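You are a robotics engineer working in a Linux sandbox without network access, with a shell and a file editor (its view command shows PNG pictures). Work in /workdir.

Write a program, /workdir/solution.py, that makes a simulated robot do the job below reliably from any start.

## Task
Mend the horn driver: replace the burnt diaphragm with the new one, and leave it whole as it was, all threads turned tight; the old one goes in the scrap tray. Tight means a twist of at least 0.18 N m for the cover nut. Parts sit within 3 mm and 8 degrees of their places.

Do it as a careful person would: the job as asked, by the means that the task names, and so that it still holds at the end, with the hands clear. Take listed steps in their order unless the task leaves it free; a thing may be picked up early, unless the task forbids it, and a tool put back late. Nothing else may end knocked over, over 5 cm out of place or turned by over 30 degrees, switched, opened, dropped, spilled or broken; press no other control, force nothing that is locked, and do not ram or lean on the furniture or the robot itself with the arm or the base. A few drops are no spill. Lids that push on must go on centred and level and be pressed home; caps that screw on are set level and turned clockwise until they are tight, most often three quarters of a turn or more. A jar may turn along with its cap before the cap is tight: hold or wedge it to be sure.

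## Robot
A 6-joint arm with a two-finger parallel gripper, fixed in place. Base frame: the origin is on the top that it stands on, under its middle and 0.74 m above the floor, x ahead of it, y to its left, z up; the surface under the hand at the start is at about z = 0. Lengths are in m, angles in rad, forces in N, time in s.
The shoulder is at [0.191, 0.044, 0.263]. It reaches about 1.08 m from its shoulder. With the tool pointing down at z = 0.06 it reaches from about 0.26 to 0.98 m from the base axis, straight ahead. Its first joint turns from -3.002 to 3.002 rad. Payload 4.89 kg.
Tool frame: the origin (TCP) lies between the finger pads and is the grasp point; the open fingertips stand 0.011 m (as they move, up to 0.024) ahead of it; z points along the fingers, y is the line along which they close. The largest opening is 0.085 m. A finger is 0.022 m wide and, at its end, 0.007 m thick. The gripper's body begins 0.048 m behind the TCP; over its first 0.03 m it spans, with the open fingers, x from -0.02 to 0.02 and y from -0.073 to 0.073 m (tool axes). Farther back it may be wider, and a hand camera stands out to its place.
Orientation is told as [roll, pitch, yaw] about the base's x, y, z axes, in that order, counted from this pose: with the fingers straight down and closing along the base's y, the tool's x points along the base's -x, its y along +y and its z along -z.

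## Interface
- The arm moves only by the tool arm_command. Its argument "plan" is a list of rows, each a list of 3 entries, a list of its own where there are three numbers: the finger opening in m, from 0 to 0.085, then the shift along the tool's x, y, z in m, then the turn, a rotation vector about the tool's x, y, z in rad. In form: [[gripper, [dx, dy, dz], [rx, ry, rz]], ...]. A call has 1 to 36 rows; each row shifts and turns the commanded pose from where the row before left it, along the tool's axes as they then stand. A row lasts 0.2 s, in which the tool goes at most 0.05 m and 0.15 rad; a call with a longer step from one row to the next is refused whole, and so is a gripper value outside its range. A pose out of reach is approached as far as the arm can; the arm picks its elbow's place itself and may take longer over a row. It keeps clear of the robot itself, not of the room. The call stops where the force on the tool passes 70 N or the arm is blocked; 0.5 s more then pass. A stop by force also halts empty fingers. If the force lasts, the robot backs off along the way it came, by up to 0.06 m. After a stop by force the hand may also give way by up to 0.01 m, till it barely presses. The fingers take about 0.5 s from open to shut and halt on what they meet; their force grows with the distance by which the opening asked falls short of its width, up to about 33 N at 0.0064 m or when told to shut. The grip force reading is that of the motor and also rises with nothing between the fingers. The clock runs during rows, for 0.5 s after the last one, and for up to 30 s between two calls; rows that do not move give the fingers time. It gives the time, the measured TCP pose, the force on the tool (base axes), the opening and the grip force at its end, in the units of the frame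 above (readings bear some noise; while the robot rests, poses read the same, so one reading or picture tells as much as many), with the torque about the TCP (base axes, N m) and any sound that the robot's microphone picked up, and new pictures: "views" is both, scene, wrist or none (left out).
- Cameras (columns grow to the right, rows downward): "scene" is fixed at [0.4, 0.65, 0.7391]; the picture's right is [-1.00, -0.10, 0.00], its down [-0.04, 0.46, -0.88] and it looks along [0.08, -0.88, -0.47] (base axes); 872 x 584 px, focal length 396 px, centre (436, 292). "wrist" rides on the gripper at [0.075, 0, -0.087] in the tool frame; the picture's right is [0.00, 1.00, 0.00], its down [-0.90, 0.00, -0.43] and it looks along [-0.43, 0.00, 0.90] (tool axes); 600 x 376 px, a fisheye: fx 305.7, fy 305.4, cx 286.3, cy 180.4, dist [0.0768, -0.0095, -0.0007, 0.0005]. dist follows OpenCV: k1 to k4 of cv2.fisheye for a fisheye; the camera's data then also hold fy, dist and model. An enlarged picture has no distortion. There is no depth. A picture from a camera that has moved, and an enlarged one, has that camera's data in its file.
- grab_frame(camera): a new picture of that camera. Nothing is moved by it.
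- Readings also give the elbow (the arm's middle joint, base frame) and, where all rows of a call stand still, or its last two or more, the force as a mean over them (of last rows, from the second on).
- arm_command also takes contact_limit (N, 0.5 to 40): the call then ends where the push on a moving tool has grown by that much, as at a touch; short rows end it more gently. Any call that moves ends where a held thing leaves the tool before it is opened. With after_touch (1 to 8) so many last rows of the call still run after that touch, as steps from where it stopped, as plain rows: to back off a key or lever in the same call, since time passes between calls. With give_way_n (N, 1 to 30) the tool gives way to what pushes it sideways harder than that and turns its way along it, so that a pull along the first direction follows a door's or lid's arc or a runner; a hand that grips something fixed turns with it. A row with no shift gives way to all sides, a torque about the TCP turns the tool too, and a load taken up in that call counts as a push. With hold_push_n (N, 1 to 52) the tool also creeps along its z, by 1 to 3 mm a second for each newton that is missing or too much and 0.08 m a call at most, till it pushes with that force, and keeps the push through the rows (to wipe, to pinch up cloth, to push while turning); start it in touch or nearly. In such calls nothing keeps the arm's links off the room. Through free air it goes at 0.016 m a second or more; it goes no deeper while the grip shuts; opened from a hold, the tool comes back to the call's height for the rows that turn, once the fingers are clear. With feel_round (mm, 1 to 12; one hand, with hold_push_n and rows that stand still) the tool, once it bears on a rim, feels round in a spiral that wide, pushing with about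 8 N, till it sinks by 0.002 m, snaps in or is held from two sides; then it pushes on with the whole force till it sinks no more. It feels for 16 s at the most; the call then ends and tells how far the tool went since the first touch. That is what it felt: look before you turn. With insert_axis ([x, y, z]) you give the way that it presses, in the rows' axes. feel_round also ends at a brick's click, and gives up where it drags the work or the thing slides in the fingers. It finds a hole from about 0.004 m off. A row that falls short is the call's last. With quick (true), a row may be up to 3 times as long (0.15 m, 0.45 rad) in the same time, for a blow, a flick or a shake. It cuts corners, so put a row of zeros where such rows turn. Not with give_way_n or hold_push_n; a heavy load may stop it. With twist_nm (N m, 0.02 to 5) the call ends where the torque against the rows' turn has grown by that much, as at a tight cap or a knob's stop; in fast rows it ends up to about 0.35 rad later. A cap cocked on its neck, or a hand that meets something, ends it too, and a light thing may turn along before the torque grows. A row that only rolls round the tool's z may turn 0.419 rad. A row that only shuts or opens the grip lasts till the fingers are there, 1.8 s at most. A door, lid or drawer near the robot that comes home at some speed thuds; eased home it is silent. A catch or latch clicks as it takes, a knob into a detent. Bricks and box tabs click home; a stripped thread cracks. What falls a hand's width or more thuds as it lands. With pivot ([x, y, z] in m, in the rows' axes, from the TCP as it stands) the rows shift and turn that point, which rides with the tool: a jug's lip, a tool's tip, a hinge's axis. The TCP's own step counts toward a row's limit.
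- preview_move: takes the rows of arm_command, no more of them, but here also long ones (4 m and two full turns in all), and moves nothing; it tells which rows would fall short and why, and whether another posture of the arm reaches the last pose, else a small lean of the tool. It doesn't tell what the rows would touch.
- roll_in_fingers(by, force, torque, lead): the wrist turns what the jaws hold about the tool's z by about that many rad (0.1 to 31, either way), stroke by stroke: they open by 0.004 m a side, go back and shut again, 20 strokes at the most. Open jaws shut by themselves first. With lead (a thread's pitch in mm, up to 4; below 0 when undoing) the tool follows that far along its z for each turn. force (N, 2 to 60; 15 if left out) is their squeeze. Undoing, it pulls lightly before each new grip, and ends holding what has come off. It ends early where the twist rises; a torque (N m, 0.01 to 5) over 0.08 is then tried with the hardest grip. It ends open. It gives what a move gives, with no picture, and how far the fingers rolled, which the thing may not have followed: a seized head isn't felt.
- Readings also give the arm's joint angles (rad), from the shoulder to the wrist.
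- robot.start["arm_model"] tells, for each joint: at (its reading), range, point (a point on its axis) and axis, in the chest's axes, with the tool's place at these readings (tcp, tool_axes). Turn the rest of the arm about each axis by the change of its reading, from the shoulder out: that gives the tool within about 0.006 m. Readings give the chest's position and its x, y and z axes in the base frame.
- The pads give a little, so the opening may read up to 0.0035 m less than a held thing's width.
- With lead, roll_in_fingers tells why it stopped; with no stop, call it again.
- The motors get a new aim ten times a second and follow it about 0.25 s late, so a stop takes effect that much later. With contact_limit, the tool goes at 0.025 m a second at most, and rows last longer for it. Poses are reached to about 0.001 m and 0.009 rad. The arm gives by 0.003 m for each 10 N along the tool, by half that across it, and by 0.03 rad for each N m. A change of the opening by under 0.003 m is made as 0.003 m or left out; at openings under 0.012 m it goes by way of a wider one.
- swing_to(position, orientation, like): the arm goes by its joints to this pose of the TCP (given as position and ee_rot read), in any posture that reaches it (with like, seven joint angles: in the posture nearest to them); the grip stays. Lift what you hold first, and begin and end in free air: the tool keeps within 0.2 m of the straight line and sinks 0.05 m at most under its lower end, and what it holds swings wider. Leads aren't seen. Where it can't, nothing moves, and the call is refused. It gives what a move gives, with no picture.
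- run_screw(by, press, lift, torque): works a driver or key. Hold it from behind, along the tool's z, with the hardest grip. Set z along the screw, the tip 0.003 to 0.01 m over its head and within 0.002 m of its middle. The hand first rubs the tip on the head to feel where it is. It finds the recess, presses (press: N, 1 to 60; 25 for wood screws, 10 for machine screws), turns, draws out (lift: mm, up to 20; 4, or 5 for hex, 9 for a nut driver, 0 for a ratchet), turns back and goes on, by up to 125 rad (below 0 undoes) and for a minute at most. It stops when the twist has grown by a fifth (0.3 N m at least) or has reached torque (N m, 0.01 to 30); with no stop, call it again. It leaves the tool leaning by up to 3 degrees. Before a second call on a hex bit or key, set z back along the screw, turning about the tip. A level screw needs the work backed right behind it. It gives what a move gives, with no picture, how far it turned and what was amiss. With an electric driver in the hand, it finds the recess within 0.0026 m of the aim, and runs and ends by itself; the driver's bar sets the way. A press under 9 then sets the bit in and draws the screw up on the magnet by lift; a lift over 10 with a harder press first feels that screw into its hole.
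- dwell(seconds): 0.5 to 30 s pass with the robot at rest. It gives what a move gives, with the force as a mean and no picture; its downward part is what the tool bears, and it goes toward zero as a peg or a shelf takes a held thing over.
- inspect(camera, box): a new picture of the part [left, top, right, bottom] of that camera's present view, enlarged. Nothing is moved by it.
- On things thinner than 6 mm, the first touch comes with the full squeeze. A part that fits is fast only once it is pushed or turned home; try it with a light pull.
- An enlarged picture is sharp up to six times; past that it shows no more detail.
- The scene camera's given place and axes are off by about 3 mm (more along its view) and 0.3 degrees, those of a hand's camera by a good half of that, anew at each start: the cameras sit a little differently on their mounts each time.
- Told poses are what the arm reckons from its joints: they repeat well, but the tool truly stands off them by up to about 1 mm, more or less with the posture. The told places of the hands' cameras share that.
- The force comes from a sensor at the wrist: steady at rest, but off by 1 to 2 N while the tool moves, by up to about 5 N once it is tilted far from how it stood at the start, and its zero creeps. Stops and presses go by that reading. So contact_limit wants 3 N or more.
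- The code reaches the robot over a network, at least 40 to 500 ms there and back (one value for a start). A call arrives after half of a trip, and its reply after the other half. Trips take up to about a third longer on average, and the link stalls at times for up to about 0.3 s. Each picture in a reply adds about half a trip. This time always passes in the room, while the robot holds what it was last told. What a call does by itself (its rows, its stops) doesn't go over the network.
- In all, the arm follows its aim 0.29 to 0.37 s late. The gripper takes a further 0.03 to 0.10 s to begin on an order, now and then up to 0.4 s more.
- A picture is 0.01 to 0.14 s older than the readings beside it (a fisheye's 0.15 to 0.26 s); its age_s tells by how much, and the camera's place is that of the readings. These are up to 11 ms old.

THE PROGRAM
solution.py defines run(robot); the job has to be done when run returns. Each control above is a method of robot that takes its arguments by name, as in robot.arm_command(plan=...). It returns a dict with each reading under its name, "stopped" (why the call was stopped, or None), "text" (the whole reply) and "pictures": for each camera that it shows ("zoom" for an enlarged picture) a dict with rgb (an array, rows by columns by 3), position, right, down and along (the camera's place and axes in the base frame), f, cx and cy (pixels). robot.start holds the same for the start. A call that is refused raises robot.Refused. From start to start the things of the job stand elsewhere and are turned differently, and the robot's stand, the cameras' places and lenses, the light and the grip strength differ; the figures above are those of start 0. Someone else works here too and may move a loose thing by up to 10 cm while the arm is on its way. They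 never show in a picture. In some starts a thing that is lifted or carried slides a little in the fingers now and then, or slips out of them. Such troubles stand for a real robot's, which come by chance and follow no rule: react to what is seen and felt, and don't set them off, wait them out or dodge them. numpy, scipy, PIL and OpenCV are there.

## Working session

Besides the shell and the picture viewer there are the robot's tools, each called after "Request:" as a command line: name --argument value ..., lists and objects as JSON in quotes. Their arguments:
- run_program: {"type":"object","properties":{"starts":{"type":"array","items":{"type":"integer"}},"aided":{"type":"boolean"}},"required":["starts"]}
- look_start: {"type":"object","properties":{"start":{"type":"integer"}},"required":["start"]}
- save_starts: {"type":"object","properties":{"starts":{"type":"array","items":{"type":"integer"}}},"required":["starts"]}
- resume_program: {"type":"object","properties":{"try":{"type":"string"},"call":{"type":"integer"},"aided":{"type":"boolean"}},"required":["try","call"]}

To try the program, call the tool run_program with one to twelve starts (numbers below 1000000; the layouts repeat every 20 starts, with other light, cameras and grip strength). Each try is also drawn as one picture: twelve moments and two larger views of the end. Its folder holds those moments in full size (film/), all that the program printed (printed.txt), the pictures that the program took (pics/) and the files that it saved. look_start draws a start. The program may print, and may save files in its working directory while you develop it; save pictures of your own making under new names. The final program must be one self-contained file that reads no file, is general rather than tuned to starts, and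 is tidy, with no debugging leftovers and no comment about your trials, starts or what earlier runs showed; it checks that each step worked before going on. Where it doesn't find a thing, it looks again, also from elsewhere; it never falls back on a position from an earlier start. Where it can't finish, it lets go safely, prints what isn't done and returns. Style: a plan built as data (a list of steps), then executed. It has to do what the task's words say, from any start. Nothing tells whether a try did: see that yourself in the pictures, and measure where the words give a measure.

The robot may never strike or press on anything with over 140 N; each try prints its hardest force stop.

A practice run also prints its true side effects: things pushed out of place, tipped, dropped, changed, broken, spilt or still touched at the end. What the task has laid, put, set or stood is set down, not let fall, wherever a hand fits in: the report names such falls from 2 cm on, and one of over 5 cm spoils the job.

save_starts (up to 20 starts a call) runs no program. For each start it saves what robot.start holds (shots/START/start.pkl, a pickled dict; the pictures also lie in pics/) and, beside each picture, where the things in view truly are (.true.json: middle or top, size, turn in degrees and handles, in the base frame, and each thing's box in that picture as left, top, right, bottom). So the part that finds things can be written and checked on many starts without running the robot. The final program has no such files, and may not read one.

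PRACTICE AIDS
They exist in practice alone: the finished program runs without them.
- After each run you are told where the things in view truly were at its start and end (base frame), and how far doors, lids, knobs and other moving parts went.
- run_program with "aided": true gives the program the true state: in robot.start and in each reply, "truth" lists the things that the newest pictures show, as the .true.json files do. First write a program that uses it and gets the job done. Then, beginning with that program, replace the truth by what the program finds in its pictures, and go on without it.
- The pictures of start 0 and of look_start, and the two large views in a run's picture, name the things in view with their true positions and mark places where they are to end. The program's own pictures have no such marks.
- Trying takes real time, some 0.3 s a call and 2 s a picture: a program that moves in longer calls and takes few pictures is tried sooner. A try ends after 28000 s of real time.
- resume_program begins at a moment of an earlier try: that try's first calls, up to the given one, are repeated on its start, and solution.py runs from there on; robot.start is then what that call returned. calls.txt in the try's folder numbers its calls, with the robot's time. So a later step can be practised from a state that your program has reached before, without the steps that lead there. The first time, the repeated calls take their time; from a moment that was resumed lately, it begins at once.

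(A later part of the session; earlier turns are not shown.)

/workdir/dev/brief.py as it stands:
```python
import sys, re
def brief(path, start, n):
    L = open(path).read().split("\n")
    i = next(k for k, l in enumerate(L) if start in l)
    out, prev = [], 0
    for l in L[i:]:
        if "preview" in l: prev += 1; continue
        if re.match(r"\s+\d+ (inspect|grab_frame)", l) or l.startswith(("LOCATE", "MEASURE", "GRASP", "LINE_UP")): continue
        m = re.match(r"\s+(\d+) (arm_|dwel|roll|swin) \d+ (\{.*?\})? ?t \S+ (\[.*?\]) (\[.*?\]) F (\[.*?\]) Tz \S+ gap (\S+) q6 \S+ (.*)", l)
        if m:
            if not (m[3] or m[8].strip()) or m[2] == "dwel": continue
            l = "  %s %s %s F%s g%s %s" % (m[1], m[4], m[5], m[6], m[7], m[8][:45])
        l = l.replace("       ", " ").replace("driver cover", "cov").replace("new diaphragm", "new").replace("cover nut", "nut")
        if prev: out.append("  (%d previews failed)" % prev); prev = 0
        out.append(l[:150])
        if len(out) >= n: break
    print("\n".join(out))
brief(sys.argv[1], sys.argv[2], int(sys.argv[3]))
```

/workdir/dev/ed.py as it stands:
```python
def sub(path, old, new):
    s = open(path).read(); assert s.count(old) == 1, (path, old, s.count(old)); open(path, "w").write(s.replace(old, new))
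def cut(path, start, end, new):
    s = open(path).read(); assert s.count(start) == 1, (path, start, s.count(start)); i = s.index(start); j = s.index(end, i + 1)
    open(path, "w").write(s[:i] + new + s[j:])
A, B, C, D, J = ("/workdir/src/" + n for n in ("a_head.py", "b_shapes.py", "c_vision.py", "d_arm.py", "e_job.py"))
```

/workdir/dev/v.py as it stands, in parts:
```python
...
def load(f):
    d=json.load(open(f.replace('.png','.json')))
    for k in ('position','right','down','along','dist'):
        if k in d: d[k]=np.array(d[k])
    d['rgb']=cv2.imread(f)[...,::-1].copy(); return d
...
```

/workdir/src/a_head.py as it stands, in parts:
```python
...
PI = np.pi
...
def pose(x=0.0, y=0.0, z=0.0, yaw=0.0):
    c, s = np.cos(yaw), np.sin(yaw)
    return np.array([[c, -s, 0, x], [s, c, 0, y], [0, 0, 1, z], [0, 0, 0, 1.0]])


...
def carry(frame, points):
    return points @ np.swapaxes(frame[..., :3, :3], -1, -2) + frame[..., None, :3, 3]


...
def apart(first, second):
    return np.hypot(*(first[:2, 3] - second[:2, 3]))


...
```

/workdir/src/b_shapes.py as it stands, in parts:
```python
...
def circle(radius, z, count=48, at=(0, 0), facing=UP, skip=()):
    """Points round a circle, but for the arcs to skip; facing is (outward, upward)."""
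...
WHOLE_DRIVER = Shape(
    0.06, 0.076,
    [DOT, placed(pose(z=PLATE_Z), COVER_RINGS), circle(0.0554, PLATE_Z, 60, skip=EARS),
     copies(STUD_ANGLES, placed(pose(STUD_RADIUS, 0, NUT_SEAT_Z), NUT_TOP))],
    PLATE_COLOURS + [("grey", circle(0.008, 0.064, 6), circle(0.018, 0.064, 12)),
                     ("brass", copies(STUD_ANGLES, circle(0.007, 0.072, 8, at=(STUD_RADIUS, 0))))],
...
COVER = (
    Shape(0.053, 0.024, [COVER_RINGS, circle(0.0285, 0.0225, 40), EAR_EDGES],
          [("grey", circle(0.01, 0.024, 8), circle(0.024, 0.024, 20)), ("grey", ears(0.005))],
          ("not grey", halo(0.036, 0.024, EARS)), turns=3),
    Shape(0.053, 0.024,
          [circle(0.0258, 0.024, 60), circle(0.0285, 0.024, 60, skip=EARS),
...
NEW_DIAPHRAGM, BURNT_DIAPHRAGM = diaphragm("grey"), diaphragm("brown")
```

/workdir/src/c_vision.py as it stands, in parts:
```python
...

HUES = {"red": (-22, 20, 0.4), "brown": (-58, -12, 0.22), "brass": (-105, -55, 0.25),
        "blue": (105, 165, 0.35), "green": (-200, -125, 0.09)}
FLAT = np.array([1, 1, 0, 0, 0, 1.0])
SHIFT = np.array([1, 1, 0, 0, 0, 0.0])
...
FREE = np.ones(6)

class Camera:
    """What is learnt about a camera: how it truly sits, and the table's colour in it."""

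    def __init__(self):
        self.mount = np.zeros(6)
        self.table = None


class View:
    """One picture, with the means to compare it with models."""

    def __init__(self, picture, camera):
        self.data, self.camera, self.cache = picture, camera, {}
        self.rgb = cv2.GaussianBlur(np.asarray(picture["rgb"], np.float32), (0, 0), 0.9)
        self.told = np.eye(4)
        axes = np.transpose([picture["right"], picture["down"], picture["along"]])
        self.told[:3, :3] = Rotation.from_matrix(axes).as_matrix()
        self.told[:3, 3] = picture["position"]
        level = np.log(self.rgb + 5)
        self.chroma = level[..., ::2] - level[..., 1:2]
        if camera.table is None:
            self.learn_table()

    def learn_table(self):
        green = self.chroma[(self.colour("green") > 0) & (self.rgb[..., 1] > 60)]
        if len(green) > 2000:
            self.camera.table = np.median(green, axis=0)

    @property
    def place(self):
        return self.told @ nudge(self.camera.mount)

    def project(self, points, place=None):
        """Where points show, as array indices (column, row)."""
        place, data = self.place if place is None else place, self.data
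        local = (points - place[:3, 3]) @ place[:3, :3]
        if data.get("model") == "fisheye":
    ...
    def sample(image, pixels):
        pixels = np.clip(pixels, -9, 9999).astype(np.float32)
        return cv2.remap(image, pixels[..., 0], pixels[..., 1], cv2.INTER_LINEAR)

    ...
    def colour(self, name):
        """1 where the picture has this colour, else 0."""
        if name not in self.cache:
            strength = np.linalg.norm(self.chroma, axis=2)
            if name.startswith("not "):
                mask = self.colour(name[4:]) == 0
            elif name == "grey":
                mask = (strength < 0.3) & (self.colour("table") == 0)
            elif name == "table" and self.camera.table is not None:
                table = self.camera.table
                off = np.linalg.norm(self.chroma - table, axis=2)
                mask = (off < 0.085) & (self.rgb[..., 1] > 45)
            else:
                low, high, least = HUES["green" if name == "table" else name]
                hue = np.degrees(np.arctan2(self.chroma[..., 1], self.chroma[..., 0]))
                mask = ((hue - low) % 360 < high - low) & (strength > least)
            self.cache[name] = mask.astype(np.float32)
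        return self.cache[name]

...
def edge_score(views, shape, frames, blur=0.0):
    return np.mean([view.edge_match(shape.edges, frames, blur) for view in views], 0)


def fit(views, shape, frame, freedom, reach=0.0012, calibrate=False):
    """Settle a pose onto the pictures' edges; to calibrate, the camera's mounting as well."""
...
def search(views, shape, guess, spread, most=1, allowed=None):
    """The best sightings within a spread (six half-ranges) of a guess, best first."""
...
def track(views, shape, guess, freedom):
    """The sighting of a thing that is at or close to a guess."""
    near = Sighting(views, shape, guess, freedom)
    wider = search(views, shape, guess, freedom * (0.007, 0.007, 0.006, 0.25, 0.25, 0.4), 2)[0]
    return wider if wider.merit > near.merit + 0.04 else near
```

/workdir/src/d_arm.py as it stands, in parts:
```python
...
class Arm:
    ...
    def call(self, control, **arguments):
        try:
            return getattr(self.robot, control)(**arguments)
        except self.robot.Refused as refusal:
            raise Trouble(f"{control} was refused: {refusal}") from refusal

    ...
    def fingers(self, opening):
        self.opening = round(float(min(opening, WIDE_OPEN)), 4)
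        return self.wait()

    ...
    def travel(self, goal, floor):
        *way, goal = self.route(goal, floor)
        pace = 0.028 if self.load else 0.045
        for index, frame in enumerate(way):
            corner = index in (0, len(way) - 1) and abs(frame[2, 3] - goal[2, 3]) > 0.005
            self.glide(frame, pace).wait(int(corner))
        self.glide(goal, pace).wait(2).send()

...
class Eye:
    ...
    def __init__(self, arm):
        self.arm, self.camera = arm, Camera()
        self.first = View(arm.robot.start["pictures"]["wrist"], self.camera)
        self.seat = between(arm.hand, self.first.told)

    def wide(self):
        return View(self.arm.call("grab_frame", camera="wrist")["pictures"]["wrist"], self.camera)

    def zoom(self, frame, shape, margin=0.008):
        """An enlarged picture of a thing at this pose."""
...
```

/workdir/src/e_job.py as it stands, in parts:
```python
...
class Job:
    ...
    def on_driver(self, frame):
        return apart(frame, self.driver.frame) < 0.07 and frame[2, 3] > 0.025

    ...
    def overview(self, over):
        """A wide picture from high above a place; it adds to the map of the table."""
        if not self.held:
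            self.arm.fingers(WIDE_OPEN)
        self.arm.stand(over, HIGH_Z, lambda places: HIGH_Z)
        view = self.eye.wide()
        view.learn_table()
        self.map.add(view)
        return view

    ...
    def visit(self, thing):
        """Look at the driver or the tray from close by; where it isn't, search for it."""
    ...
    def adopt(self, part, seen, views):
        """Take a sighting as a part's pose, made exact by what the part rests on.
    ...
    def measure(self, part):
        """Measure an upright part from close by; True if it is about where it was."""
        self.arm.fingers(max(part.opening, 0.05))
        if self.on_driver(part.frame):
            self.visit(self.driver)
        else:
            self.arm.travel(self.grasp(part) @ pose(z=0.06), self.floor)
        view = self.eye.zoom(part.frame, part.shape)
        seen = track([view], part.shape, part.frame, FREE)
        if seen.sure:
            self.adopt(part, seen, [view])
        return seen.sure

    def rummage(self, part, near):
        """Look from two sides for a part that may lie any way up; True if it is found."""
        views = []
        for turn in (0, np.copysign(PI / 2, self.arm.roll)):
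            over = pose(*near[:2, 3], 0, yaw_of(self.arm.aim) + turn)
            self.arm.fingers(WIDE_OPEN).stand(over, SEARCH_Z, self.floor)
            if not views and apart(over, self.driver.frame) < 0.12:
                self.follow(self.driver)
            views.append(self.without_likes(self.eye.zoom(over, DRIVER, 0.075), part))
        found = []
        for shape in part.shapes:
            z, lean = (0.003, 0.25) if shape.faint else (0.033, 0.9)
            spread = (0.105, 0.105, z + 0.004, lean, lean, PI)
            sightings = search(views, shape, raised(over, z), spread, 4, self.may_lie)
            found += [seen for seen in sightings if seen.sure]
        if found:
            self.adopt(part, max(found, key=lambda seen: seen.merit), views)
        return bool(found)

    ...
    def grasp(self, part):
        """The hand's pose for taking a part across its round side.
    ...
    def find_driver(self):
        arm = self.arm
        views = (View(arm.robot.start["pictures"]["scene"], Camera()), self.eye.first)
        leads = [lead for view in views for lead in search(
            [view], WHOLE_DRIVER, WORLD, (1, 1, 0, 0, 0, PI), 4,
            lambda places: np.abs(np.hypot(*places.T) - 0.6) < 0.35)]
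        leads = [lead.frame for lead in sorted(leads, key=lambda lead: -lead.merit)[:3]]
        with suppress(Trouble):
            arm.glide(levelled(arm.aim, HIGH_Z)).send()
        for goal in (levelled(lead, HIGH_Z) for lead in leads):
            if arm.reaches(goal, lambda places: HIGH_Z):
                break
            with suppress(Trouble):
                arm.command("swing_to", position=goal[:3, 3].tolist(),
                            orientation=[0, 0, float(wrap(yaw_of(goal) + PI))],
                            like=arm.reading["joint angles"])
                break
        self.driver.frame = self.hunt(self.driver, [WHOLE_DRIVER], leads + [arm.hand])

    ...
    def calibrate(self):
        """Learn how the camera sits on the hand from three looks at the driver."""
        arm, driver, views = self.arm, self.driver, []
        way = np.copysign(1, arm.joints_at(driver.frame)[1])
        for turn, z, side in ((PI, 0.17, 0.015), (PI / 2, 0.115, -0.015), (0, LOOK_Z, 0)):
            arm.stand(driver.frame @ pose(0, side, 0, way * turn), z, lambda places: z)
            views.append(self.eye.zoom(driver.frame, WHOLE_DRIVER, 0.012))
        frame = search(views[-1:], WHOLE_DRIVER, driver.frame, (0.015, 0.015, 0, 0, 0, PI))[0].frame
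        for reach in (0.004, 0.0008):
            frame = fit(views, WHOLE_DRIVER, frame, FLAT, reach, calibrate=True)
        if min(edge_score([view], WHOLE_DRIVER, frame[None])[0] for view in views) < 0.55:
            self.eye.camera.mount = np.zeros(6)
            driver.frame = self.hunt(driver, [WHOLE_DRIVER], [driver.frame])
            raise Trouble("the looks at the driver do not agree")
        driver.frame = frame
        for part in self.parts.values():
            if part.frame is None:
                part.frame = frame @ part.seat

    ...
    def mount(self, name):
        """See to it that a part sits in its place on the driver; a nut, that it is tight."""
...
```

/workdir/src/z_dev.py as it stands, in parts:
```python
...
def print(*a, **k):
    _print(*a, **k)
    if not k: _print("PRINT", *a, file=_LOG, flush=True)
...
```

```bash
cd /workdir; python3 dev/brief.py runs/021_start73/log.txt "===== screw nut 1" 75; cat dev/v.py | head -40
```

```text
===== screw nut 1 on tight 528.2
   -> (0.4102 -0.0394 0.0455 yaw -70.5 tilt 0.0)
 track nut (0.4102 -0.0394 0.0000 yaw -70.5 tilt 0.0) e-0.00 b0.00 a1.00 TRUE [0.361, -0.108] foot 0.0 yaw 63.0 tilt 0
   -> False (0.4102 -0.0394 0.0000 yaw -70.5 tilt 0.0)
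RUMMAGE nut 1 
 search nut (0.3225 -0.0124 -0.0003 yaw -160.6 tilt 0.9) e0.95 b1.00 a1.00 TRUE [0.322, -0.012] foot 0.0 yaw 61.0 tilt 0
 search nut (0.3173 0.0017 0.0082 yaw 77.1 tilt 40.1) e0.49 b1.00 a0.61 TRUE [0.322, -0.012] foot 0.0 yaw 61.0 tilt 0
 search nut (0.3224 -0.0119 0.0313 yaw -160.2 tilt 171.6) e0.39 b1.00 a1.00 TRUE [0.322, -0.012] foot 0.0 yaw 61.0 tilt 0
   -> True (0.3226 -0.0121 0.0000 yaw -70.5 tilt 0.0)
RUMMAGE nut 1 
 search nut (0.3226 -0.0126 0.0002 yaw 109.4 tilt 1.0) e0.96 b0.50 a1.00 TRUE [0.322, -0.012] foot 0.0 yaw 61.0 tilt 0
 search nut (0.3156 -0.0101 0.0443 yaw 80.4 tilt 157.0) e0.44 b0.73 a0.83 TRUE [0.322, -0.012] foot 0.0 yaw 61.0 tilt 0
 search nut (0.4277 -0.1046 0.0638 yaw 92.9 tilt 128.8) e0.52 b0.00 a1.00 TRUE [0.361, -0.108] foot 0.0 yaw 63.0 tilt 0
   -> True (0.3226 -0.0121 0.0000 yaw -70.5 tilt 0.0)
PICK nut 1
  (21 previews failed)
   -> (0.3234 -0.0143 0.0453 yaw -70.5 tilt 8.6)
  274 [0.3234, -0.0147, 0.0452] [-0.005, -0.149, 1.913] F[0.6, 0.1, 0.7] g0.0359 
  276 [0.323, -0.0142, 0.069] [0.005, -0.154, 1.911] F[0.2, 0.3, -1.1] g0.0255 
LOWER driver  0.0087
  277 [0.3232, -0.0144, 0.0773] [-0.001, -0.077, 1.913] F[-0.1, 0.4, -0.4] g0.0255 out of reach, approached as far as the arm ca
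PRINT screw nut 1 on tight: a pose is out of reach
LET_GO
FREE_SPOT nut 1
  (150 previews failed)
  430 [0.3236, -0.0147, 0.0771] [-0.001, -0.079, 1.913] F[0.0, 0.3, -0.1] g0.0252 out of reach, approached as far as the arm ca
RUMMAGE nut 1 
 search nut (0.3241 -0.0165 0.0003 yaw -160.3 tilt 0.9) e0.96 b1.00 a1.00 TRUE [0.324, -0.016] foot 0.0 yaw 77.0 tilt 0
 search nut (0.3298 -0.0225 0.0417 yaw 152.6 tilt 150.8) e0.55 b0.99 a0.64 TRUE [0.324, -0.016] foot 0.0 yaw 77.0 tilt 0
 search nut (0.3253 -0.0199 0.0439 yaw -159.5 tilt 162.5) e0.42 b1.00 a1.00 TRUE [0.324, -0.016] foot 0.0 yaw 77.0 tilt 0
   -> True (0.3246 -0.0162 0.0000 yaw -70.5 tilt 0.0)
  (21 previews failed)
   -> (0.3254 -0.0185 0.0453 yaw -70.5 tilt 8.6)
 track nut (0.3240 -0.0147 -0.0011 yaw -70.5 tilt 1.4) e0.89 b1.00 a1.00 TRUE [0.324, -0.016] foot 0.0 yaw 77.0 tilt 0
   -> True (0.3245 -0.0161 0.0000 yaw -70.5 tilt 0.0)
VISIT driver
 track driver magnet (0.4886 -0.1485 0.0000 yaw -135.2 tilt 0.0) e0.94 b1.00 a0.81 TRUE [0.488, -0.148] foot 0.0 yaw -135.0 tilt 0
  (21 previews failed)
   -> (0.3253 -0.0183 0.0453 yaw -70.5 tilt 8.6)
 track nut (0.3241 -0.0146 -0.0014 yaw -70.5 tilt 1.4) e0.91 b1.00 a1.00 TRUE [0.324, -0.016] foot 0.0 yaw 77.0 tilt 0
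   -> True (0.3247 -0.0162 0.0000 yaw -70.5 tilt 0.0)
PICK nut 1
  (21 previews failed)
   -> (0.3255 -0.0184 0.0453 yaw -70.5 tilt 8.6)
  513 [0.3259, -0.0186, 0.045] [0.002, -0.152, 1.911] F[0.5, -0.1, 0.2] g0.0364 
  515 [0.3252, -0.0182, 0.0696] [0.0, -0.152, 1.911] F[0.4, -0.5, -1.2] g0.026 
LOWER driver  0.0087
  516 [0.3256, -0.0182, 0.0814] [-0.002, -0.052, 1.911] F[0.7, -0.1, -0.7] g0.026 out of reach, approached as far as the arm ca
PRINT screw nut 1 on tight: a pose is out of reach
LET_GO
FREE_SPOT nut 1
  (150 previews failed)
  669 [0.3251, -0.0188, 0.0813] [-0.004, -0.052, 1.911] F[0.3, -0.1, -0.2] g0.026 out of reach, approached as far as the arm ca
RUMMAGE nut 1 
 search nut (0.3607 -0.1087 0.0012 yaw -160.5 tilt 0.3) e0.97 b0.00 a1.00 TRUE [0.361, -0.108] foot 0.0 yaw 63.0 tilt 0
 search nut (0.3188 -0.0038 0.0104 yaw 138.1 tilt 78.3) e0.66 b1.00 a1.00 TRUE [0.322, -0.017] foot -0.007 yaw -258.0 tilt 79
 search nut (0.3197 -0.0295 0.0209 yaw -163.2 tilt 150.6) e0.35 b0.92 a0.92 TRUE [0.322, -0.017] foot -0.007 yaw -258.0 tilt 79
   -> True (0.3188 -0.0038 0.0104 yaw -11.8 tilt 78.3)
RUMMAGE nut 1 
 search nut (0.4046 -0.0843 0.0514 yaw 95.4 tilt 50.0) e0.17 b0.00 a1.00 TRUE [0.361, -0.108] foot 0.0 yaw 63.0 tilt 0
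 search nut (0.3191 -0.0030 0.0090 yaw 109.3 tilt 80.0) e0.67 b1.00 a1.00 TRUE [0.322, -0.017] foot -0.007 yaw -258.0 tilt 79
 search nut (0.4254 -0.1008 0.0314 yaw 92.1 tilt 125.1) e0.41 b0.00 a1.00 TRUE [0.361, -0.108] foot 0.0 yaw 63.0 tilt 0
   -> True (0.3191 -0.0030 0.0090 yaw -8.2 tilt 80.0)
PICK nut 1
   -> (0.3294 -0.0410 0.0267 yaw -74.9 tilt 40.1)
  686 [0.3298, -0.0404, 0.027] [0.0, -0.703, 1.834] F[1.4, -1.6, -0.1] g0.0359 
  688 [0.3297, -0.0407, 0.0502] [0.0, -0.703, 1.834] F[1.5, -1.5, -1.9] g0.0252 
FREE_SPOT nut 1
  (3 previews failed)
   -> (0.3300 -0.0400 0.0000 yaw -82.9 tilt 0.0)
LOWER   0.025
  694 [0.3332, -0.03, 0.0423] [-0.002, 0.695, 1.313] F[-0.5, 0.8, -0.2] g0.0252 stopped in row 14: the force on the tool chan
   rest height 0.0006
RELEASE
  (19 previews failed)
   -> (0.3301 -0.0428 0.0460 yaw -82.7 tilt 8.6)
import json,glob,pickle,time,sys
exec(''.join(open('/workdir/src/'+f).read() for f in ('a_head.py','b_shapes.py','c_vision.py')))
np.set_printoptions(precision=4,suppress=True,linewidth=200)
def load(f):
    d=json.load(open(f.replace('.png','.json')))
    for k in ('position','right','down','along','dist'):
        if k in d: d[k]=np.array(d[k])
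    d['rgb']=cv2.imread(f)[...,::-1].copy(); return d
def truths(s):
    d={}
    for c in ('scene','wrist'):
        for t in json.load(open(f'/workdir/shots/{s}/pics/000_{c}.true.json'))['things']: d.setdefault(t['name'],t)
    return d
def true_driver(s):
    t=truths(s%20)['driver cover']; Y=np.radians(t['yaw']+90); c=np.array(t['centre'][:2])-0.01*unit(Y); return pose(*c,0,Y+PI)
def draw(view,items,scale=1):
    im=np.ascontiguousarray(view.data['rgb'][...,::-1]).copy()
    if scale!=1: im=cv2.resize(im,None,fx=scale,fy=scale,interpolation=cv2.INTER_CUBIC)
    for shape,fr in items:
        rows=shape.edges[view.facing(shape.edges,fr)]
        for u in view.project(carry(fr,rows[:,:3])):
            cv2.circle(im,tuple(int(x) for x in np.clip(((u+0.5)*scale-0.5)*16,-1e5,1e5)),20,(255,0,255),-1,cv2.LINE_AA,4)
    return im
def show(s): 
    f=s.frame; return '(%.4f %.4f %.4f yaw %.1f tilt %.1f) e%.2f b%.2f a%.2f m%.2f'%(*f[:3,3],np.degrees(yaw_of(f)),np.degrees(tilt_of(f)),s.edges,s.body,s.around,s.merit)
def sheet(ims,out,n=3,w=600):
    L=[]
    h=max(int(i.shape[0]*w/i.shape[1]) for i in ims)
    for im in ims:
        im=cv2.resize(im,(w,int(im.shape[0]*w/im.shape[1])),interpolation=cv2.INTER_AREA); c=np.zeros((h,w,3),np.uint8); c[:im.shape[0]]=im; L.append(c)
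    while len(L)%n: L.append(L[0]*0)
    cv2.imwrite(out,np.vstack([np.hstack(L[i:i+n]) for i in range(0,len(L),n)]))
```

```bash
cd /workdir; grep -n "^   27[0-9] \|^   28[0-1] \|^   4[23][089] \|^   431 \|^   66[89] \|^   67[01] " runs/021_start73/log.txt | cut -c1-330; python3 - <<'E'
import pickle
s=pickle.load(open('/workdir/shots/13/start.pkl','rb'))
for k,v in s['arm_model'].items(): print(k,v)
print(s['chest position'])
E
grep -n "^27[6-9]\|^28[01]" runs/021_start73/calls.txt | cut -c1-300
```

```text
484:   271 arm_ 34  t 582.8 [0.3243, -0.0158, 0.0647] [-0.005, -0.149, 1.913] F [0.65, -0.12, 0.15] Tz 0.02 gap 0.0359 q6 -2.597 
485:   272 arm_ 2  t 584.0 [0.325, -0.0168, 0.0645] [0.005, -0.155, 1.911] F [0.4, 0.2, 0.5] Tz 0.03 gap 0.0359 q6 -2.592 
486:   273 arm_ 2  t 585.4 [0.3243, -0.0173, 0.0646] [-0.005, -0.147, 1.913] F [0.3, 0.4, 0.1] Tz 0.04 gap 0.0359 q6 -2.602 
487:   274 arm_ 5 {'contact_limit': 6} t 587.2 [0.3234, -0.0147, 0.0452] [-0.005, -0.149, 1.913] F [0.6, 0.1, 0.7] Tz 0.03 gap 0.0359 q6 -2.595 
488:   275 arm_ 3  t 588.9 [0.323, -0.0144, 0.0453] [-0.005, -0.149, 1.913] F [0.39, 0.02, 1.21] Tz 0.01 gap 0.0255 q6 -2.595 
489:   276 arm_ 8 {'contact_limit': 10} t 591.3 [0.323, -0.0142, 0.069] [0.005, -0.154, 1.911] F [0.2, 0.3, -1.1] Tz 0.01 gap 0.0255 q6 -2.59 
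491:   277 arm_ 20  t 592.6 [0.3232, -0.0144, 0.0773] [-0.001, -0.077, 1.913] F [-0.1, 0.4, -0.4] Tz -0.01 gap 0.0255 q6 -2.55 out of reach, approached as far as the arm can: row 2 (row 2: the arm would meet the robot's body; short by 0.009 m and 0.07 rad)
492:   278 dwel 0 {'seconds': 0.5} t 593.8 [0.3232, -0.0145, 0.0773] [-0.001, -0.079, 1.913] F [0.12, 0.21, -0.84] Tz -0.01 gap 0.0255 q6 -2.55 
495:   279 arm_ 3  t 595.3 [0.3231, -0.0143, 0.1024] [-0.001, -0.079, 1.913] F [0.0, 0.2, -1.3] Tz -0.01 gap 0.0255 q6 -2.55 
497:   280 preview would fall short: row 1 (row 1: the arm would meet the robot's body; short by 0.007 m and 0.035 rad; another posture of 
498:   281 preview would fall short: row 1 (row 1: the arm would meet the robot's body; short by 0.007 m and 0.035 rad; another posture of 
637:   420 preview would fall short: row 1 (row 1: the arm would meet the robot's body; short by 0.007 m and 0.035 rad; another posture of 
645:   428 preview would fall short: row 1 (row 1: the arm would meet the robot's body; short by 0.007 m and 0.035 rad; another posture of 
646:   429 preview would fall short: row 1, 2, 3, 4, 5, 6, 7, 8, 9, 10, 11, 12, 13, 14, 15, 16, 17 (row 1: the arm would meet the robot's b
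647:   430 arm_ 35 {'contact_limit': 4} t 632.7 [0.3236, -0.0147, 0.0771] [-0.001, -0.079, 1.913] F [0.0, 0.3, -0.1] Tz 0.01 gap 0.0252 q6 -2.55 out of reach, approached as far as the arm can: row 11 (row 11: the arm would meet the robot's body; short by 0.003 m and 0.0 rad)
648:   431 dwel 0 {'seconds': 0.5} t 633.9 [0.3236, -0.0147, 0.0771] [-0.001, -0.077, 1.913] F [0.16, 0.26, -0.34] Tz 0.02 gap 0.0252 q6 -2.55 
655:   438 inspect
663:   439 preview would fall short: row 7 (row 7: the arm would meet the robot's body; short by 0.054 m and 0.0 rad; no clear posture reac
906:   668 preview would fall short: row 1, 2, 3, 4, 5, 6, 7, 8, 9, 10, 11, 12, 13, 14, 15, 16, 17 (row 1: the arm would meet the robot's b
907:   669 arm_ 36 {'contact_limit': 4} t 735.0 [0.3251, -0.0188, 0.0813] [-0.004, -0.052, 1.911] F [0.3, -0.1, -0.2] Tz 0.01 gap 0.026 q6 -2.545 out of reach, approached as far as the arm can: row 10 (row 10: the arm would meet the robot's body; short by 0.003 m and 0.0 rad)
908:   670 dwel 0 {'seconds': 0.5} t 736.2 [0.3252, -0.0188, 0.0813] [-0.004, -0.052, 1.911] F [0.29, -0.15, -0.31] Tz 0.01 gap 0.026 q6 -2.545 
909:   671 arm_ 3  t 737.7 [0.3256, -0.0193, 0.1209] [-0.002, -0.052, 1.911] F [0.5, 0.1, -0.8] Tz 0.0 gap 0.026 q6 -2.546 
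at [-0.78994, -0.03386, 0.0, 1.85424, 1.8202, 1.56992, -0.78941]
range [[-2.96706, 2.96706], [-1.65806, 1.95477], [0.0, 0.0], [0.03491, 2.86234], [-1.15192, 4.76475], [-2.96706, 2.96706], [-3.05433, 3.05433]]
point [[0.06, 0.0, 0.0], [0.158, 0.0971, 0.0], [0.158, 0.0971, 0.0], [0.0548, 0.0151, 0.4248], [0.3222, -0.2547, 0.328], [0.4124, -0.1652, 0.328], [0.4829, -0.2362, 0.228]]
axis [[0.0, 0.0, 1.0], [0.7103, 0.7039, 0.0], [0.0, 0.0, 0.0], [0.7103, 0.7039, 0.0], [-0.7103, -0.7039, 0.0], [-0.7039, 0.7103, 0.0001], [0.0005, 0.0006, -1.0]]
slides [False, False, False, False, False, False, False]
tcp [0.483, -0.2361, 0.0859]
tool_axes [[-1.0, 0.0004, -0.0005], [0.0004, 1.0, 0.0006], [0.0005, 0.0006, -1.0]]
[0.0001, -0.0, 0.2632]
276:276 591.3 s arm_command
277:277 592.6 s arm_command
278:278 593.8 s dwell
279:279 595.3 s arm_command
280:280 595.7 s preview_move
281:281 596.0 s preview_move
```

```bash
cd /workdir; cat dev/drops.py | head -30; cat > dev/c2.py <<'E'
exec(open('/workdir/dev/v.py').read())
import re,collections
def picmap(run):
    pics=sorted(glob.glob(run+'/pics/*.png'),key=lambda f:int(f.split('/')[-1].split('_')[0]))
    pics=[p for p in pics if not p.split('/')[-1].startswith('000')]
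    calls=[int(l.split()[0]) for l in open(run+'/log.txt') if re.match(r"\s+\d+ (inspect|grab_frame)",l)]
    return dict(zip(calls,pics))
if __name__=="__main__":
  for run in sorted(glob.glob('runs/0*')):
    if run[5:8] not in ('015','017','018','021'): continue
    pm=picmap(run); cam=Camera(); View(load(run+'/pics/000_wrist.png'),cam); out=collections.defaultdict(list); last=None
    wr=[p for p in pm.values() if 'wrist' in p]
    View(load(wr[0]),cam).learn_table()
    for l in open(run+'/log.txt'):
        m=re.match(r"\s+(\d+) inspect",l)
        if m: last=int(m[1])
        m=re.match(r"\s+track (burnt diaphragm|new diaphragm|driver cover) \((\S+) (\S+) (\S+) yaw (\S+) tilt (\S+)\) e(\S+)",l)
        if m and float(m[7])>0.6 and float(m[6])<3 and last in pm:
            sh={'b':BURNT_DIAPHRAGM,'n':NEW_DIAPHRAGM,'d':COVER}[m[1][0]][0]
            v=View(load(pm[last]),cam); fr=pose(float(m[2]),float(m[3]),float(m[4]),np.radians(float(m[5])))
            px=v.project(carry(fr,sh.body[0][1][:,:3]))[None]
            out[m[1][0]].append(np.median(v.sample(v.chroma,px)[0],0))
    f=lambda a:"(%.2f %.2f)"%tuple(a)
    b=np.array(out['b']); n=np.array(out['n']); d=np.array(out['d'])
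    if len(b) and len(n): print(run[5:],"table",f(cam.table),"burnt min",f(b[np.argmin(b[:,0]-b[:,1])]),"new",f(n.min(0)),f(n.max(0)),"cover",f(d.min(0)),f(d.max(0)))
E
python3 dev/c2.py
```

```text
import json,glob,re
def picmap(d):
    ns=[int(l.split()[0]) for l in open(d+'/log.txt') if re.match(r'\s+\d+ (inspect|grab_frame)',l)]
    fs=sorted([f for f in glob.glob(d+'/pics/*.png') if '/000_' not in f],key=lambda f:int(f.split('/')[-1].split('_')[0]))
    assert len(ns)==len(fs),(d,len(ns),len(fs))
    return dict(zip(ns,fs))
def drops(pat='/workdir/runs/015_start*'):
    out={}
    for d in sorted(glob.glob(pat)):
        L=[json.loads(l[5:]) for l in open(d+'/log.txt') if l.startswith('DROP {')]
        if not L: continue
        m=picmap(d)
        for j in L:
            j['wide'],j['zoom']=m[j['wide']],m[j['zoom']]
            out.setdefault((d[-2:],j['name'],tuple(j['hand'])),[]).append(j)
    return out
if __name__=='__main__':
    print(' '.join(v[0]['zoom'] for k,v in drops().items() if v[0]['truth']['tilt']>5))
015_start20 table (-0.26 -0.03) burnt min (0.23 -0.14) new (-0.03 -0.03) (-0.03 -0.03) cover (-0.09 0.14) (-0.09 0.14)
015_start25 table (-0.21 -0.08) burnt min (0.30 -0.23) new (0.02 -0.09) (0.02 -0.09) cover (-0.04 0.08) (-0.04 0.08)Traceback (most recent call last):
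  File "/workdir/dev/c2.py", line 13, in <module>
    View(load(wr[0]),cam).learn_table()
              ~~^^^
IndexError: list index out of range
```

```bash
cd /workdir; sed -i 's/    View(load(wr\[0\]),cam).learn_table()/    if not wr: continue\n    View(load(wr[0]),cam).learn_table()/' dev/c2.py; python3 dev/c2.py
```

```text
015_start20 table (-0.26 -0.03) burnt min (0.23 -0.14) new (-0.03 -0.03) (-0.03 -0.03) cover (-0.09 0.14) (-0.09 0.14)
015_start25 table (-0.21 -0.08) burnt min (0.30 -0.23) new (0.02 -0.09) (0.02 -0.09) cover (-0.04 0.08) (-0.04 0.08)
017_start1 table (-0.17 -0.12) burnt min (0.36 -0.30) new (0.04 -0.13) (0.06 -0.11) cover (0.00 0.03) (0.01 0.04)
017_start19 table (-0.16 -0.15) burnt min (0.36 -0.34) new (0.04 -0.16) (0.06 -0.14) cover (0.01 -0.01) (0.02 0.02)
017_start26 table (-0.23 -0.10) burnt min (0.31 -0.27) new (-0.02 -0.10) (0.00 -0.09) cover (-0.07 0.06) (-0.04 0.08)
017_start4 table (-0.21 -0.12) burnt min (0.31 -0.29) new (0.02 -0.13) (0.02 -0.10) cover (-0.04 0.02) (-0.02 0.04)
018_start42 table (-0.24 -0.06) burnt min (0.29 -0.22) new (-0.02 -0.06) (-0.00 -0.04) cover (-0.06 0.10) (-0.04 0.11)
018_start45 table (-0.19 -0.12) burnt min (0.26 -0.19) new (0.03 -0.13) (0.04 -0.09) cover (-0.02 0.04) (-0.01 0.06)
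018_start50 table (-0.27 -0.06) burnt min (0.25 -0.22) new (-0.06 -0.06) (-0.04 -0.05) cover (-0.12 0.10) (-0.08 0.10)
018_start51 table (-0.18 -0.12) burnt min (0.36 -0.30) new (0.04 -0.13) (0.05 -0.11) cover (-0.01 0.03) (0.01 0.06)
018_start54 table (-0.27 -0.04) burnt min (0.28 -0.22) new (-0.04 -0.04) (-0.04 -0.04) cover (-0.12 0.10) (-0.07 0.13)
018_start55 table (-0.21 -0.08) burnt min (0.32 -0.26) new (-0.00 -0.08) (0.02 -0.07) cover (-0.06 0.06) (-0.02 0.12)
018_start58 table (-0.21 -0.12) burnt min (0.32 -0.30) new (-0.00 -0.12) (0.02 -0.11) cover (-0.05 0.03) (-0.03 0.04)
021_start60 table (-0.19 -0.08) burnt min (0.34 -0.25) new (0.02 -0.08) (0.03 -0.07) cover (-0.02 0.08) (-0.00 0.10)
021_start62 table (-0.25 -0.07) burnt min (0.26 -0.26) new (-0.05 -0.08) (-0.03 -0.05) cover (-0.12 0.08) (-0.08 0.11)
021_start63 table (-0.21 -0.09) burnt min (0.32 -0.27) new (-0.01 -0.10) (0.02 -0.09) cover (-0.06 0.06) (-0.03 0.09)
021_start66 table (-0.13 -0.14) burnt min (0.40 -0.31) new (0.08 -0.14) (0.09 -0.11) cover (0.05 0.00) (0.06 0.04)
021_start67 table (-0.21 -0.06) burnt min (0.32 -0.24) new (-0.00 -0.06) (0.01 -0.05) cover (-0.06 0.11) (-0.03 0.13)
021_start68 table (-0.28 -0.09) burnt min (0.27 -0.28) new (-0.05 -0.10) (-0.03 -0.09) cover (-0.12 0.08) (-0.09 0.10)
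021_start69 table (-0.22 -0.08) burnt min (0.30 -0.24) new (0.00 -0.08) (0.02 -0.08) cover (-0.05 0.07) (-0.03 0.09)
021_start73 table (-0.21 -0.10) burnt min (0.30 -0.24) new (-0.00 -0.10) (0.01 -0.08) cover (-0.05 0.04) (-0.03 0.07)
021_start76 table (-0.16 -0.12) burnt min (0.34 -0.27) new (0.04 -0.11) (0.05 -0.10) cover (0.01 0.04) (0.01 0.05)
021_start78 table (-0.19 -0.12) burnt min (0.35 -0.30) new (0.02 -0.12) (0.05 -0.10) cover (-0.00 0.04) (0.01 0.06)
```

```bash
cd /workdir; cat > dev/c3.py <<'E'
exec(open('/workdir/dev/v.py').read())
run='runs/021_start77/pics/'
cam=Camera(); View(load(run+'000_wrist.png'),cam); print(cam.table)
for p in sorted(glob.glob(run+'*_wrist.png'))[1:3]: View(load(p),cam).learn_table(); print(cam.table)
fr=pose(0.2839,-0.2055,0.004,PI)
for p in [run+'%d_zoom.png'%n for n in (199,202,206,218)]+sorted(glob.glob(run+'2[2-9]*_wrist.png'))[:8]:
    v=View(load(p),cam)
    px=v.project(carry(fr,BURNT_DIAPHRAGM[0].body[0][1][:,:3]))[None]
    px2=v.project(carry(fr,circle(0.032,0,24)[:,:3]))[None]
    c=v.sample(v.chroma,px)[0]
    print(p[-14:],np.percentile(c,[10,50,90],axis=0).T.round(2).tolist(),np.median(v.sample(v.rgb,px)[0],0).round(),'tray',np.median(v.sample(v.chroma,px2)[0],0).round(2), v.told[:3,3].round(2))
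E
python3 dev/c3.py
```

```text
[-0.3021 -0.0285]
[-0.3    -0.0269]
[-0.301  -0.0268]
s/199_zoom.png [[0.08, 0.11, 0.28], [-0.05, -0.02, 0.0]] [80. 69. 67.] tray [0.55 0.07] [ 0.36 -0.21  0.17]
s/202_zoom.png [[0.09, 0.1, 0.18], [-0.02, -0.02, -0.01]] [92. 80. 79.] tray [0.53 0.07] [ 0.36 -0.2   0.29]
s/206_zoom.png [[0.11, 0.13, 0.21], [-0.07, -0.05, -0.02]] [84. 73. 70.] tray [0.51 0.06] [ 0.28 -0.13  0.29]
s/218_zoom.png [[0.16, 0.17, 0.2], [-0.14, -0.1, -0.09]] [89. 73. 66.] tray [0.62 0.05] [ 0.21 -0.2   0.45]
/224_wrist.png [[0.1, 0.14, 0.26], [-0.03, -0.01, 0.01]] [130. 110. 110.] tray [0.51 0.06] [ 0.36 -0.21  0.45]
/230_wrist.png [[0.27, 0.37, 0.59], [-0.22, -0.2, -0.13]] [98. 66. 54.] tray [0.88 0.  ] [ 0.09 -0.32  0.45]
/237_wrist.png [[0.17, 0.26, 0.47], [-0.1, -0.08, -0.04]] [97. 74. 69.] tray [0.75 0.03] [ 0.28 -0.43  0.45]
/244_wrist.png [[0.11, 0.18, 0.37], [-0.03, -0.02, 0.03]] [118.  96.  95.] tray [0.68 0.06] [ 0.48 -0.32  0.45]
/251_wrist.png [[0.11, 0.16, 0.38], [-0.03, -0.01, 0.03]] [119.  99. 100.] tray [0.54 0.07] [ 0.48 -0.09  0.45]
/257_wrist.png [[0.16, 0.24, 0.38], [-0.09, -0.06, 0.0]] [130. 101.  98.] tray [0.51 0.05] [0.28 0.02 0.45]
/264_wrist.png [[0.25, 0.35, 0.55], [-0.2, -0.17, -0.09]] [112.  76.  64.] tray [0.84 0.01] [ 0.09 -0.09  0.45]
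/279_wrist.png [[0.29, 0.52, 0.75], [-0.27, -0.2, -0.12]] [94. 53. 42.] tray [ 1.02 -0.04] [ 0.06 -0.61  0.45]
```

```bash
cd /workdir; python3 - <<'E'
import sys; sys.path.insert(0,"dev")
from ed import *
sub(C,'''HUES = {"red": (-22, 20, 0.4), "brown": (-58, -12, 0.22), "brass": (-105, -55, 0.25),
        "blue": (105, 165, 0.35), "green": (-200, -125, 0.09)}
''','''HUES = {"red": (-22, 20, 0.4), "brown": (-56, -11, 0.13), "brass": (-105, -55, 0.25),
        "blue": (105, 165, 0.35), "green": (-200, -125, 0.09)}
TABLE_CHROMA = (-0.21, -0.09)
''')
cut(C,'''class Camera:''','''class View:''','''class Camera:
    """What is learnt about a camera: how it truly sits, and its colour cast."""

    def __init__(self):
        self.mount, self.cast = np.zeros(6), np.zeros(2)


''')
cut(C,'''        self.chroma = level[..., ::2] - level[..., 1:2]''','''    @property''','''        self.chroma = level[..., ::2] - level[..., 1:2] - np.float32(camera.cast)

    def balanced(self):
        """Learn the camera's colour cast from the green table, and take it out of the picture."""
        green = self.chroma[(self.colour("green") > 0) & (self.rgb[..., 1] > 60)]
        if len(green) > 2000:
            self.camera.cast += np.median(green, axis=0) - TABLE_CHROMA
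        return View(self.data, self.camera)

''')
cut(C,'''            elif name == "table" and self.camera.table is not None:''','''                hue = np.degrees''','''            elif name == "table":
                off = np.linalg.norm(self.chroma - TABLE_CHROMA, axis=2)
                mask = (off < 0.085) & (self.rgb[..., 1] > 45)
            else:
                low, high, least = HUES[name]
''')
sub(C,'''    return wider if wider.merit > near.merit + 0.04 else near
''','''    return wider if wider.merit > near.merit + 0.04 else near


def reconcile(views, shape, guess):
    """A thing's pose on the table from looks from several sides, and the camera's mounting."""
    frames = [search([view], shape, guess, (0.02, 0.02, 0, 0, 0, PI))[0].frame for view in views]
    rows = np.vstack([np.c_[np.eye(2), view.told[:2, :2]] for view in views])
    misses = np.concatenate([(frame - frames[-1])[:2, 3] for frame in frames])
    shift, offset = np.linalg.lstsq(rows, misses, rcond=0.05)[0].reshape(2, 2)
    views[0].camera.mount[:2] -= offset
    frame = pose(*shift) @ frames[-1]
    for reach in (0.004, 0.002, 0.0008):
        frame = fit(views, shape, frame, FLAT, reach, calibrate=True)
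    return frame
''')
sub(D,'''        self.first = View(arm.robot.start["pictures"]["wrist"], self.camera)
''','''        self.first = View(arm.robot.start["pictures"]["wrist"], self.camera).balanced()
''')
sub(D,'''        return View(self.arm.call("grab_frame", camera="wrist")["pictures"]["wrist"], self.camera)
''','''        reply = self.arm.call("grab_frame", camera="wrist")
        return View(reply["pictures"]["wrist"], self.camera).balanced()
''')
sub(J,'''        view.learn_table()
''','')
sub(J,'''Camera()), self.eye.first)''','''Camera()).balanced(), self.eye.first)''')
cut(J,'''        frame = search(views[-1:], WHOLE_DRIVER''','''        if min(edge_score''','''        frame = reconcile(views, WHOLE_DRIVER, driver.frame)
''')
cut(J,'''        """Measure an upright part from close by;''','''    def rummage''','''        """Measure an upright part from close by; True if it is about where it was.

        A sheen may wash its colour out, so clear edges right at its place will do as well.
        """
        self.arm.fingers(max(part.opening, 0.05))
        if self.on_driver(part.frame):
            self.visit(self.driver)
        else:
            self.arm.travel(self.grasp(part) @ pose(z=0.06), self.floor)
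        view = self.eye.zoom(part.frame, part.shape)
        seen = track([view], part.shape, part.frame, FREE)
        unmoved = np.linalg.norm((seen.frame - part.frame)[:3, 3]) < 0.003
        there = seen.sure or unmoved and seen.edges > 0.75
        if there:
            self.adopt(part, seen, [view])
        return there

''')
E
cat > dev/t11.py <<'E'
exec(open('/workdir/dev/v.py').read())
import re
sys.path.insert(0,'/workdir/dev'); from drops import picmap
rng=np.random.default_rng(int(sys.argv[1]))
for run in sorted(glob.glob('/workdir/runs/0*'))[::-1][int(sys.argv[1])::2]:
    if run.split('/')[-1][:3] not in ('017','018','021'): continue
    L=open(run+'/log.txt').read(); pm=picmap(run)
    i=L.index('===== measure the driver'); calls=[int(x) for x in re.findall(r"\n\s+(\d+) inspect",L[i:])[:3]]
    m=re.findall(r"search driver magnet \((\S+) (\S+) \S+ yaw (\S+)",L[:i])[-1]; guess=pose(float(m[0]),float(m[1]),0,np.radians(float(m[2])))
    base=None; out=[]
    for k in range(4):
        cam=Camera(); View(load(run+'/pics/000_wrist.png'),cam).balanced()
        if k: cam.mount=base[1]+np.r_[rng.normal(size=3)*(0.0035,0.0035,0.005),rng.normal(size=3)*0.005]
        m0=cam.mount.copy()
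        views=[View(load(pm[c]),cam) for c in calls]
        t=time.time(); fr=reconcile(views,WHOLE_DRIVER,guess)
        e=min(edge_score([v],WHOLE_DRIVER,fr[None])[0] for v in views)
        if not k: base=(fr,cam.mount.copy()); out.append("%s e%.2f mount %s %.1fs|"%(run[-11:],e,(cam.mount*1000).round(1),time.time()-t))
        else: out.append("off %.0f: e%.2f d%.1f dm%.1f|"%(np.linalg.norm((m0-base[1])[:3])*1000,e,apart(fr,base[0])*1000,np.linalg.norm((cam.mount-base[1])[:3])*1000))
    print(*out,flush=True)
E
(python3 dev/t11.py 0 > /tmp/a0 2>&1 & python3 dev/t11.py 1 > /tmp/a1 2>&1; wait); cat /tmp/a0 /tmp/a1
```

```text
021_start78 e0.86 mount [ 1.9 -1.9 -1.7 -0.5 -3.7  6. ] 3.2s| off 3: e0.86 d0.0 dm0.0| off 7: e0.86 d0.0 dm0.0| off 10: e0.86 d0.0 dm0.0|
021_start76 e0.91 mount [-2.6 -0.2  0.9  0.5  3.8 -8.9] 3.3s| off 4: e0.91 d0.0 dm0.0| off 5: e0.91 d0.0 dm0.0| off 4: e0.91 d0.0 dm0.0|
021_start73 e0.85 mount [ 0.1  0.5  1.6 -0.6 -1.6 -0.7] 3.1s| off 5: e0.85 d0.0 dm0.0| off 6: e0.85 d0.0 dm0.0| off 8: e0.85 d0.0 dm0.0|
021_start68 e0.90 mount [-1.2 -1.3 -0.5  0.4 -6.3 10.2] 3.7s| off 5: e0.90 d0.0 dm0.0| off 10: e0.90 d0.0 dm0.0| off 8: e0.90 d0.0 dm0.0|
021_start66 e0.88 mount [-0.1  0.1 -2.9  1.4  0.7 -6.6] 3.2s| off 10: e0.88 d0.0 dm0.0| off 7: e0.88 d0.0 dm0.0| off 6: e0.88 d0.0 dm0.0|
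021_start62 e0.88 mount [ 0.8 -1.7  1.1  1.7 -0.4  2.3] 4.1s| off 6: e0.88 d0.0 dm0.0| off 7: e0.88 d0.0 dm0.0| off 6: e0.88 d0.0 dm0.0|
018_start58 e0.86 mount [ 1.5  0.1  3.5  3.1 -7.9 10.5] 2.3s| off 9: e0.86 d0.0 dm0.0| off 8: e0.86 d0.0 dm0.0| off 4: e0.86 d0.0 dm0.0|
018_start54 e0.88 mount [-1.1  0.4 -1.4 -0.5 -1.2  1.6] 2.8s| off 6: e0.88 d0.0 dm0.0| off 5: e0.88 d0.0 dm0.0| off 9: e0.88 d0.0 dm0.0|
018_start50 e0.85 mount [-1.3  1.5  0.7 -3.6  8.7 -7.3] 3.3s| off 10: e0.85 d0.0 dm0.0| off 4: e0.85 d0.0 dm0.0| off 6: e0.85 d0.0 dm0.0|
018_start45 e0.89 mount [-0.7  1.1 -3.1 -1.5 -1.  -3.6] 3.3s| off 9: e0.89 d0.0 dm0.0| off 8: e0.89 d0.0 dm0.0| off 8: e0.89 d0.0 dm0.0|
/017_start4 e0.84 mount [ 0.5 -0.2 -1.4 -1.  -0.3  3.8] 3.8s| off 5: e0.84 d0.0 dm0.0| off 5: e0.84 d0.0 dm0.0| off 4: e0.84 d0.0 dm0.0|
017_start19 e0.87 mount [-0.4 -0.8  3.7 -0.4 -4.7 14.3] 3.8s| off 4: e0.87 d0.0 dm0.0| off 3: e0.87 d0.0 dm0.0| off 9: e0.87 d0.0 dm0.0|
021_start77 e0.87 mount [-1.   0.9 -3.8 -1.2  1.5 -4.8] 4.0s| off 4: e0.87 d0.0 dm0.0| off 3: e0.87 d0.0 dm0.0| off 4: e0.87 d0.0 dm0.0|
021_start75 e0.89 mount [ 0.5 -2.6  0.2 -0.6  2.6  4.8] 3.9s| off 3: e0.89 d0.0 dm0.0| off 12: e0.89 d0.0 dm0.0| off 9: e0.89 d0.0 dm0.0|
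021_start69 e0.87 mount [ 2.6 -0.6 -0.1 -2.6 -5.6  8.6] 3.0s| off 6: e0.87 d0.0 dm0.0| off 3: e0.87 d0.0 dm0.0| off 4: e0.87 d0.0 dm0.0|
021_start67 e0.87 mount [-0.  -1.3 -0.6  2.1 -5.1 12.2] 3.2s| off 7: e0.87 d0.0 dm0.0| off 5: e0.87 d0.0 dm0.0| off 9: e0.87 d0.0 dm0.0|
021_start63 e0.88 mount [-0.9 -0.3  1.2 -1.3  3.5 -6.4] 3.6s| off 4: e0.88 d0.0 dm0.0| off 4: e0.88 d0.0 dm0.0| off 5: e0.88 d0.0 dm0.0|
021_start60 e0.89 mount [ 1.  -2.1 -3.1 -0.9  0.6 -2.9] 3.5s| off 3: e0.89 d0.0 dm0.0| off 7: e0.89 d0.0 dm0.0| off 7: e0.89 d0.0 dm0.0|
018_start55 e0.86 mount [ 0.3 -0.3  1.6  2.  -2.9  0.9] 3.1s| off 7: e0.86 d0.0 dm0.0| off 4: e0.86 d0.0 dm0.0| off 14: e0.86 d0.0 dm0.0|
018_start51 e0.87 mount [ 0.4  0.2 -1.2 -1.4 -2.2  4.9] 3.3s| off 6: e0.87 d0.0 dm0.0| off 2: e0.87 d0.0 dm0.0| off 7: e0.87 d0.0 dm0.0|
018_start47 e0.87 mount [ 0.9  0.7  0.1  1.8 -3.6 10.7] 3.0s| off 3: e0.87 d0.0 dm0.0| off 6: e0.87 d0.0 dm0.0| off 11: e0.87 d0.0 dm0.0|
018_start42 e0.82 mount [-1.4 -1.  -0.1 -3.8 -0.7  0.1] 3.6s| off 4: e0.82 d0.0 dm0.0| off 2: e0.82 d0.0 dm0.0| off 7: e0.82 d0.0 dm0.0|
017_start26 e0.86 mount [ 0.3  0.1  1.7  2.4 -3.9  6.7] 2.8s| off 5: e0.86 d0.0 dm0.0| off 8: e0.86 d0.0 dm0.0| off 10: e0.86 d0.0 dm0.0|
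/017_start1 e0.90 mount [-0.2 -0.1 -1.8  2.1 -5.   8.1] 3.2s| off 10: e0.90 d0.0 dm0.0| off 7: e0.90 d0.0 dm0.0| off 3: e0.90 d0.0 dm0.0|
```

```bash
cd /workdir; for r in 017_start19 021_start67 021_start68 018_start58 018_start47 021_start76; do echo $r $(grep "^mount" runs/$r/log.txt); done
```

```text
017_start19 mount [-0.41 -0.83 3.74 -0.34 -4.63 14.19] (0.2398 -0.4501 0.0000 yaw 179.2 tilt 0.0)
021_start67 mount [-0.03 -1.26 -0.63 2.04 -5.13 12.18] (0.1894 -0.5497 0.0000 yaw 179.1 tilt 0.0)
021_start68 mount [-1.24 -1.3 -0.55 0.4 -6.15 10.05] (0.2398 -0.5496 0.0000 yaw 179.4 tilt 0.0)
018_start58 mount [ 1.5 0.13 3.51 3.14 -7.7 10.29] (0.1894 -0.5012 0.0000 yaw 179.4 tilt 0.0)
018_start47 mount [ 0.9 0.69 0.06 1.86 -3.55 10.58] (0.1901 -0.5504 0.0000 yaw 179.4 tilt 0.0)
021_start76 mount [-2.57 -0.16 0.95 0.47 3.79 -8.7 ] (0.1394 0.5998 0.0000 yaw -179.3 tilt 0.0)
```

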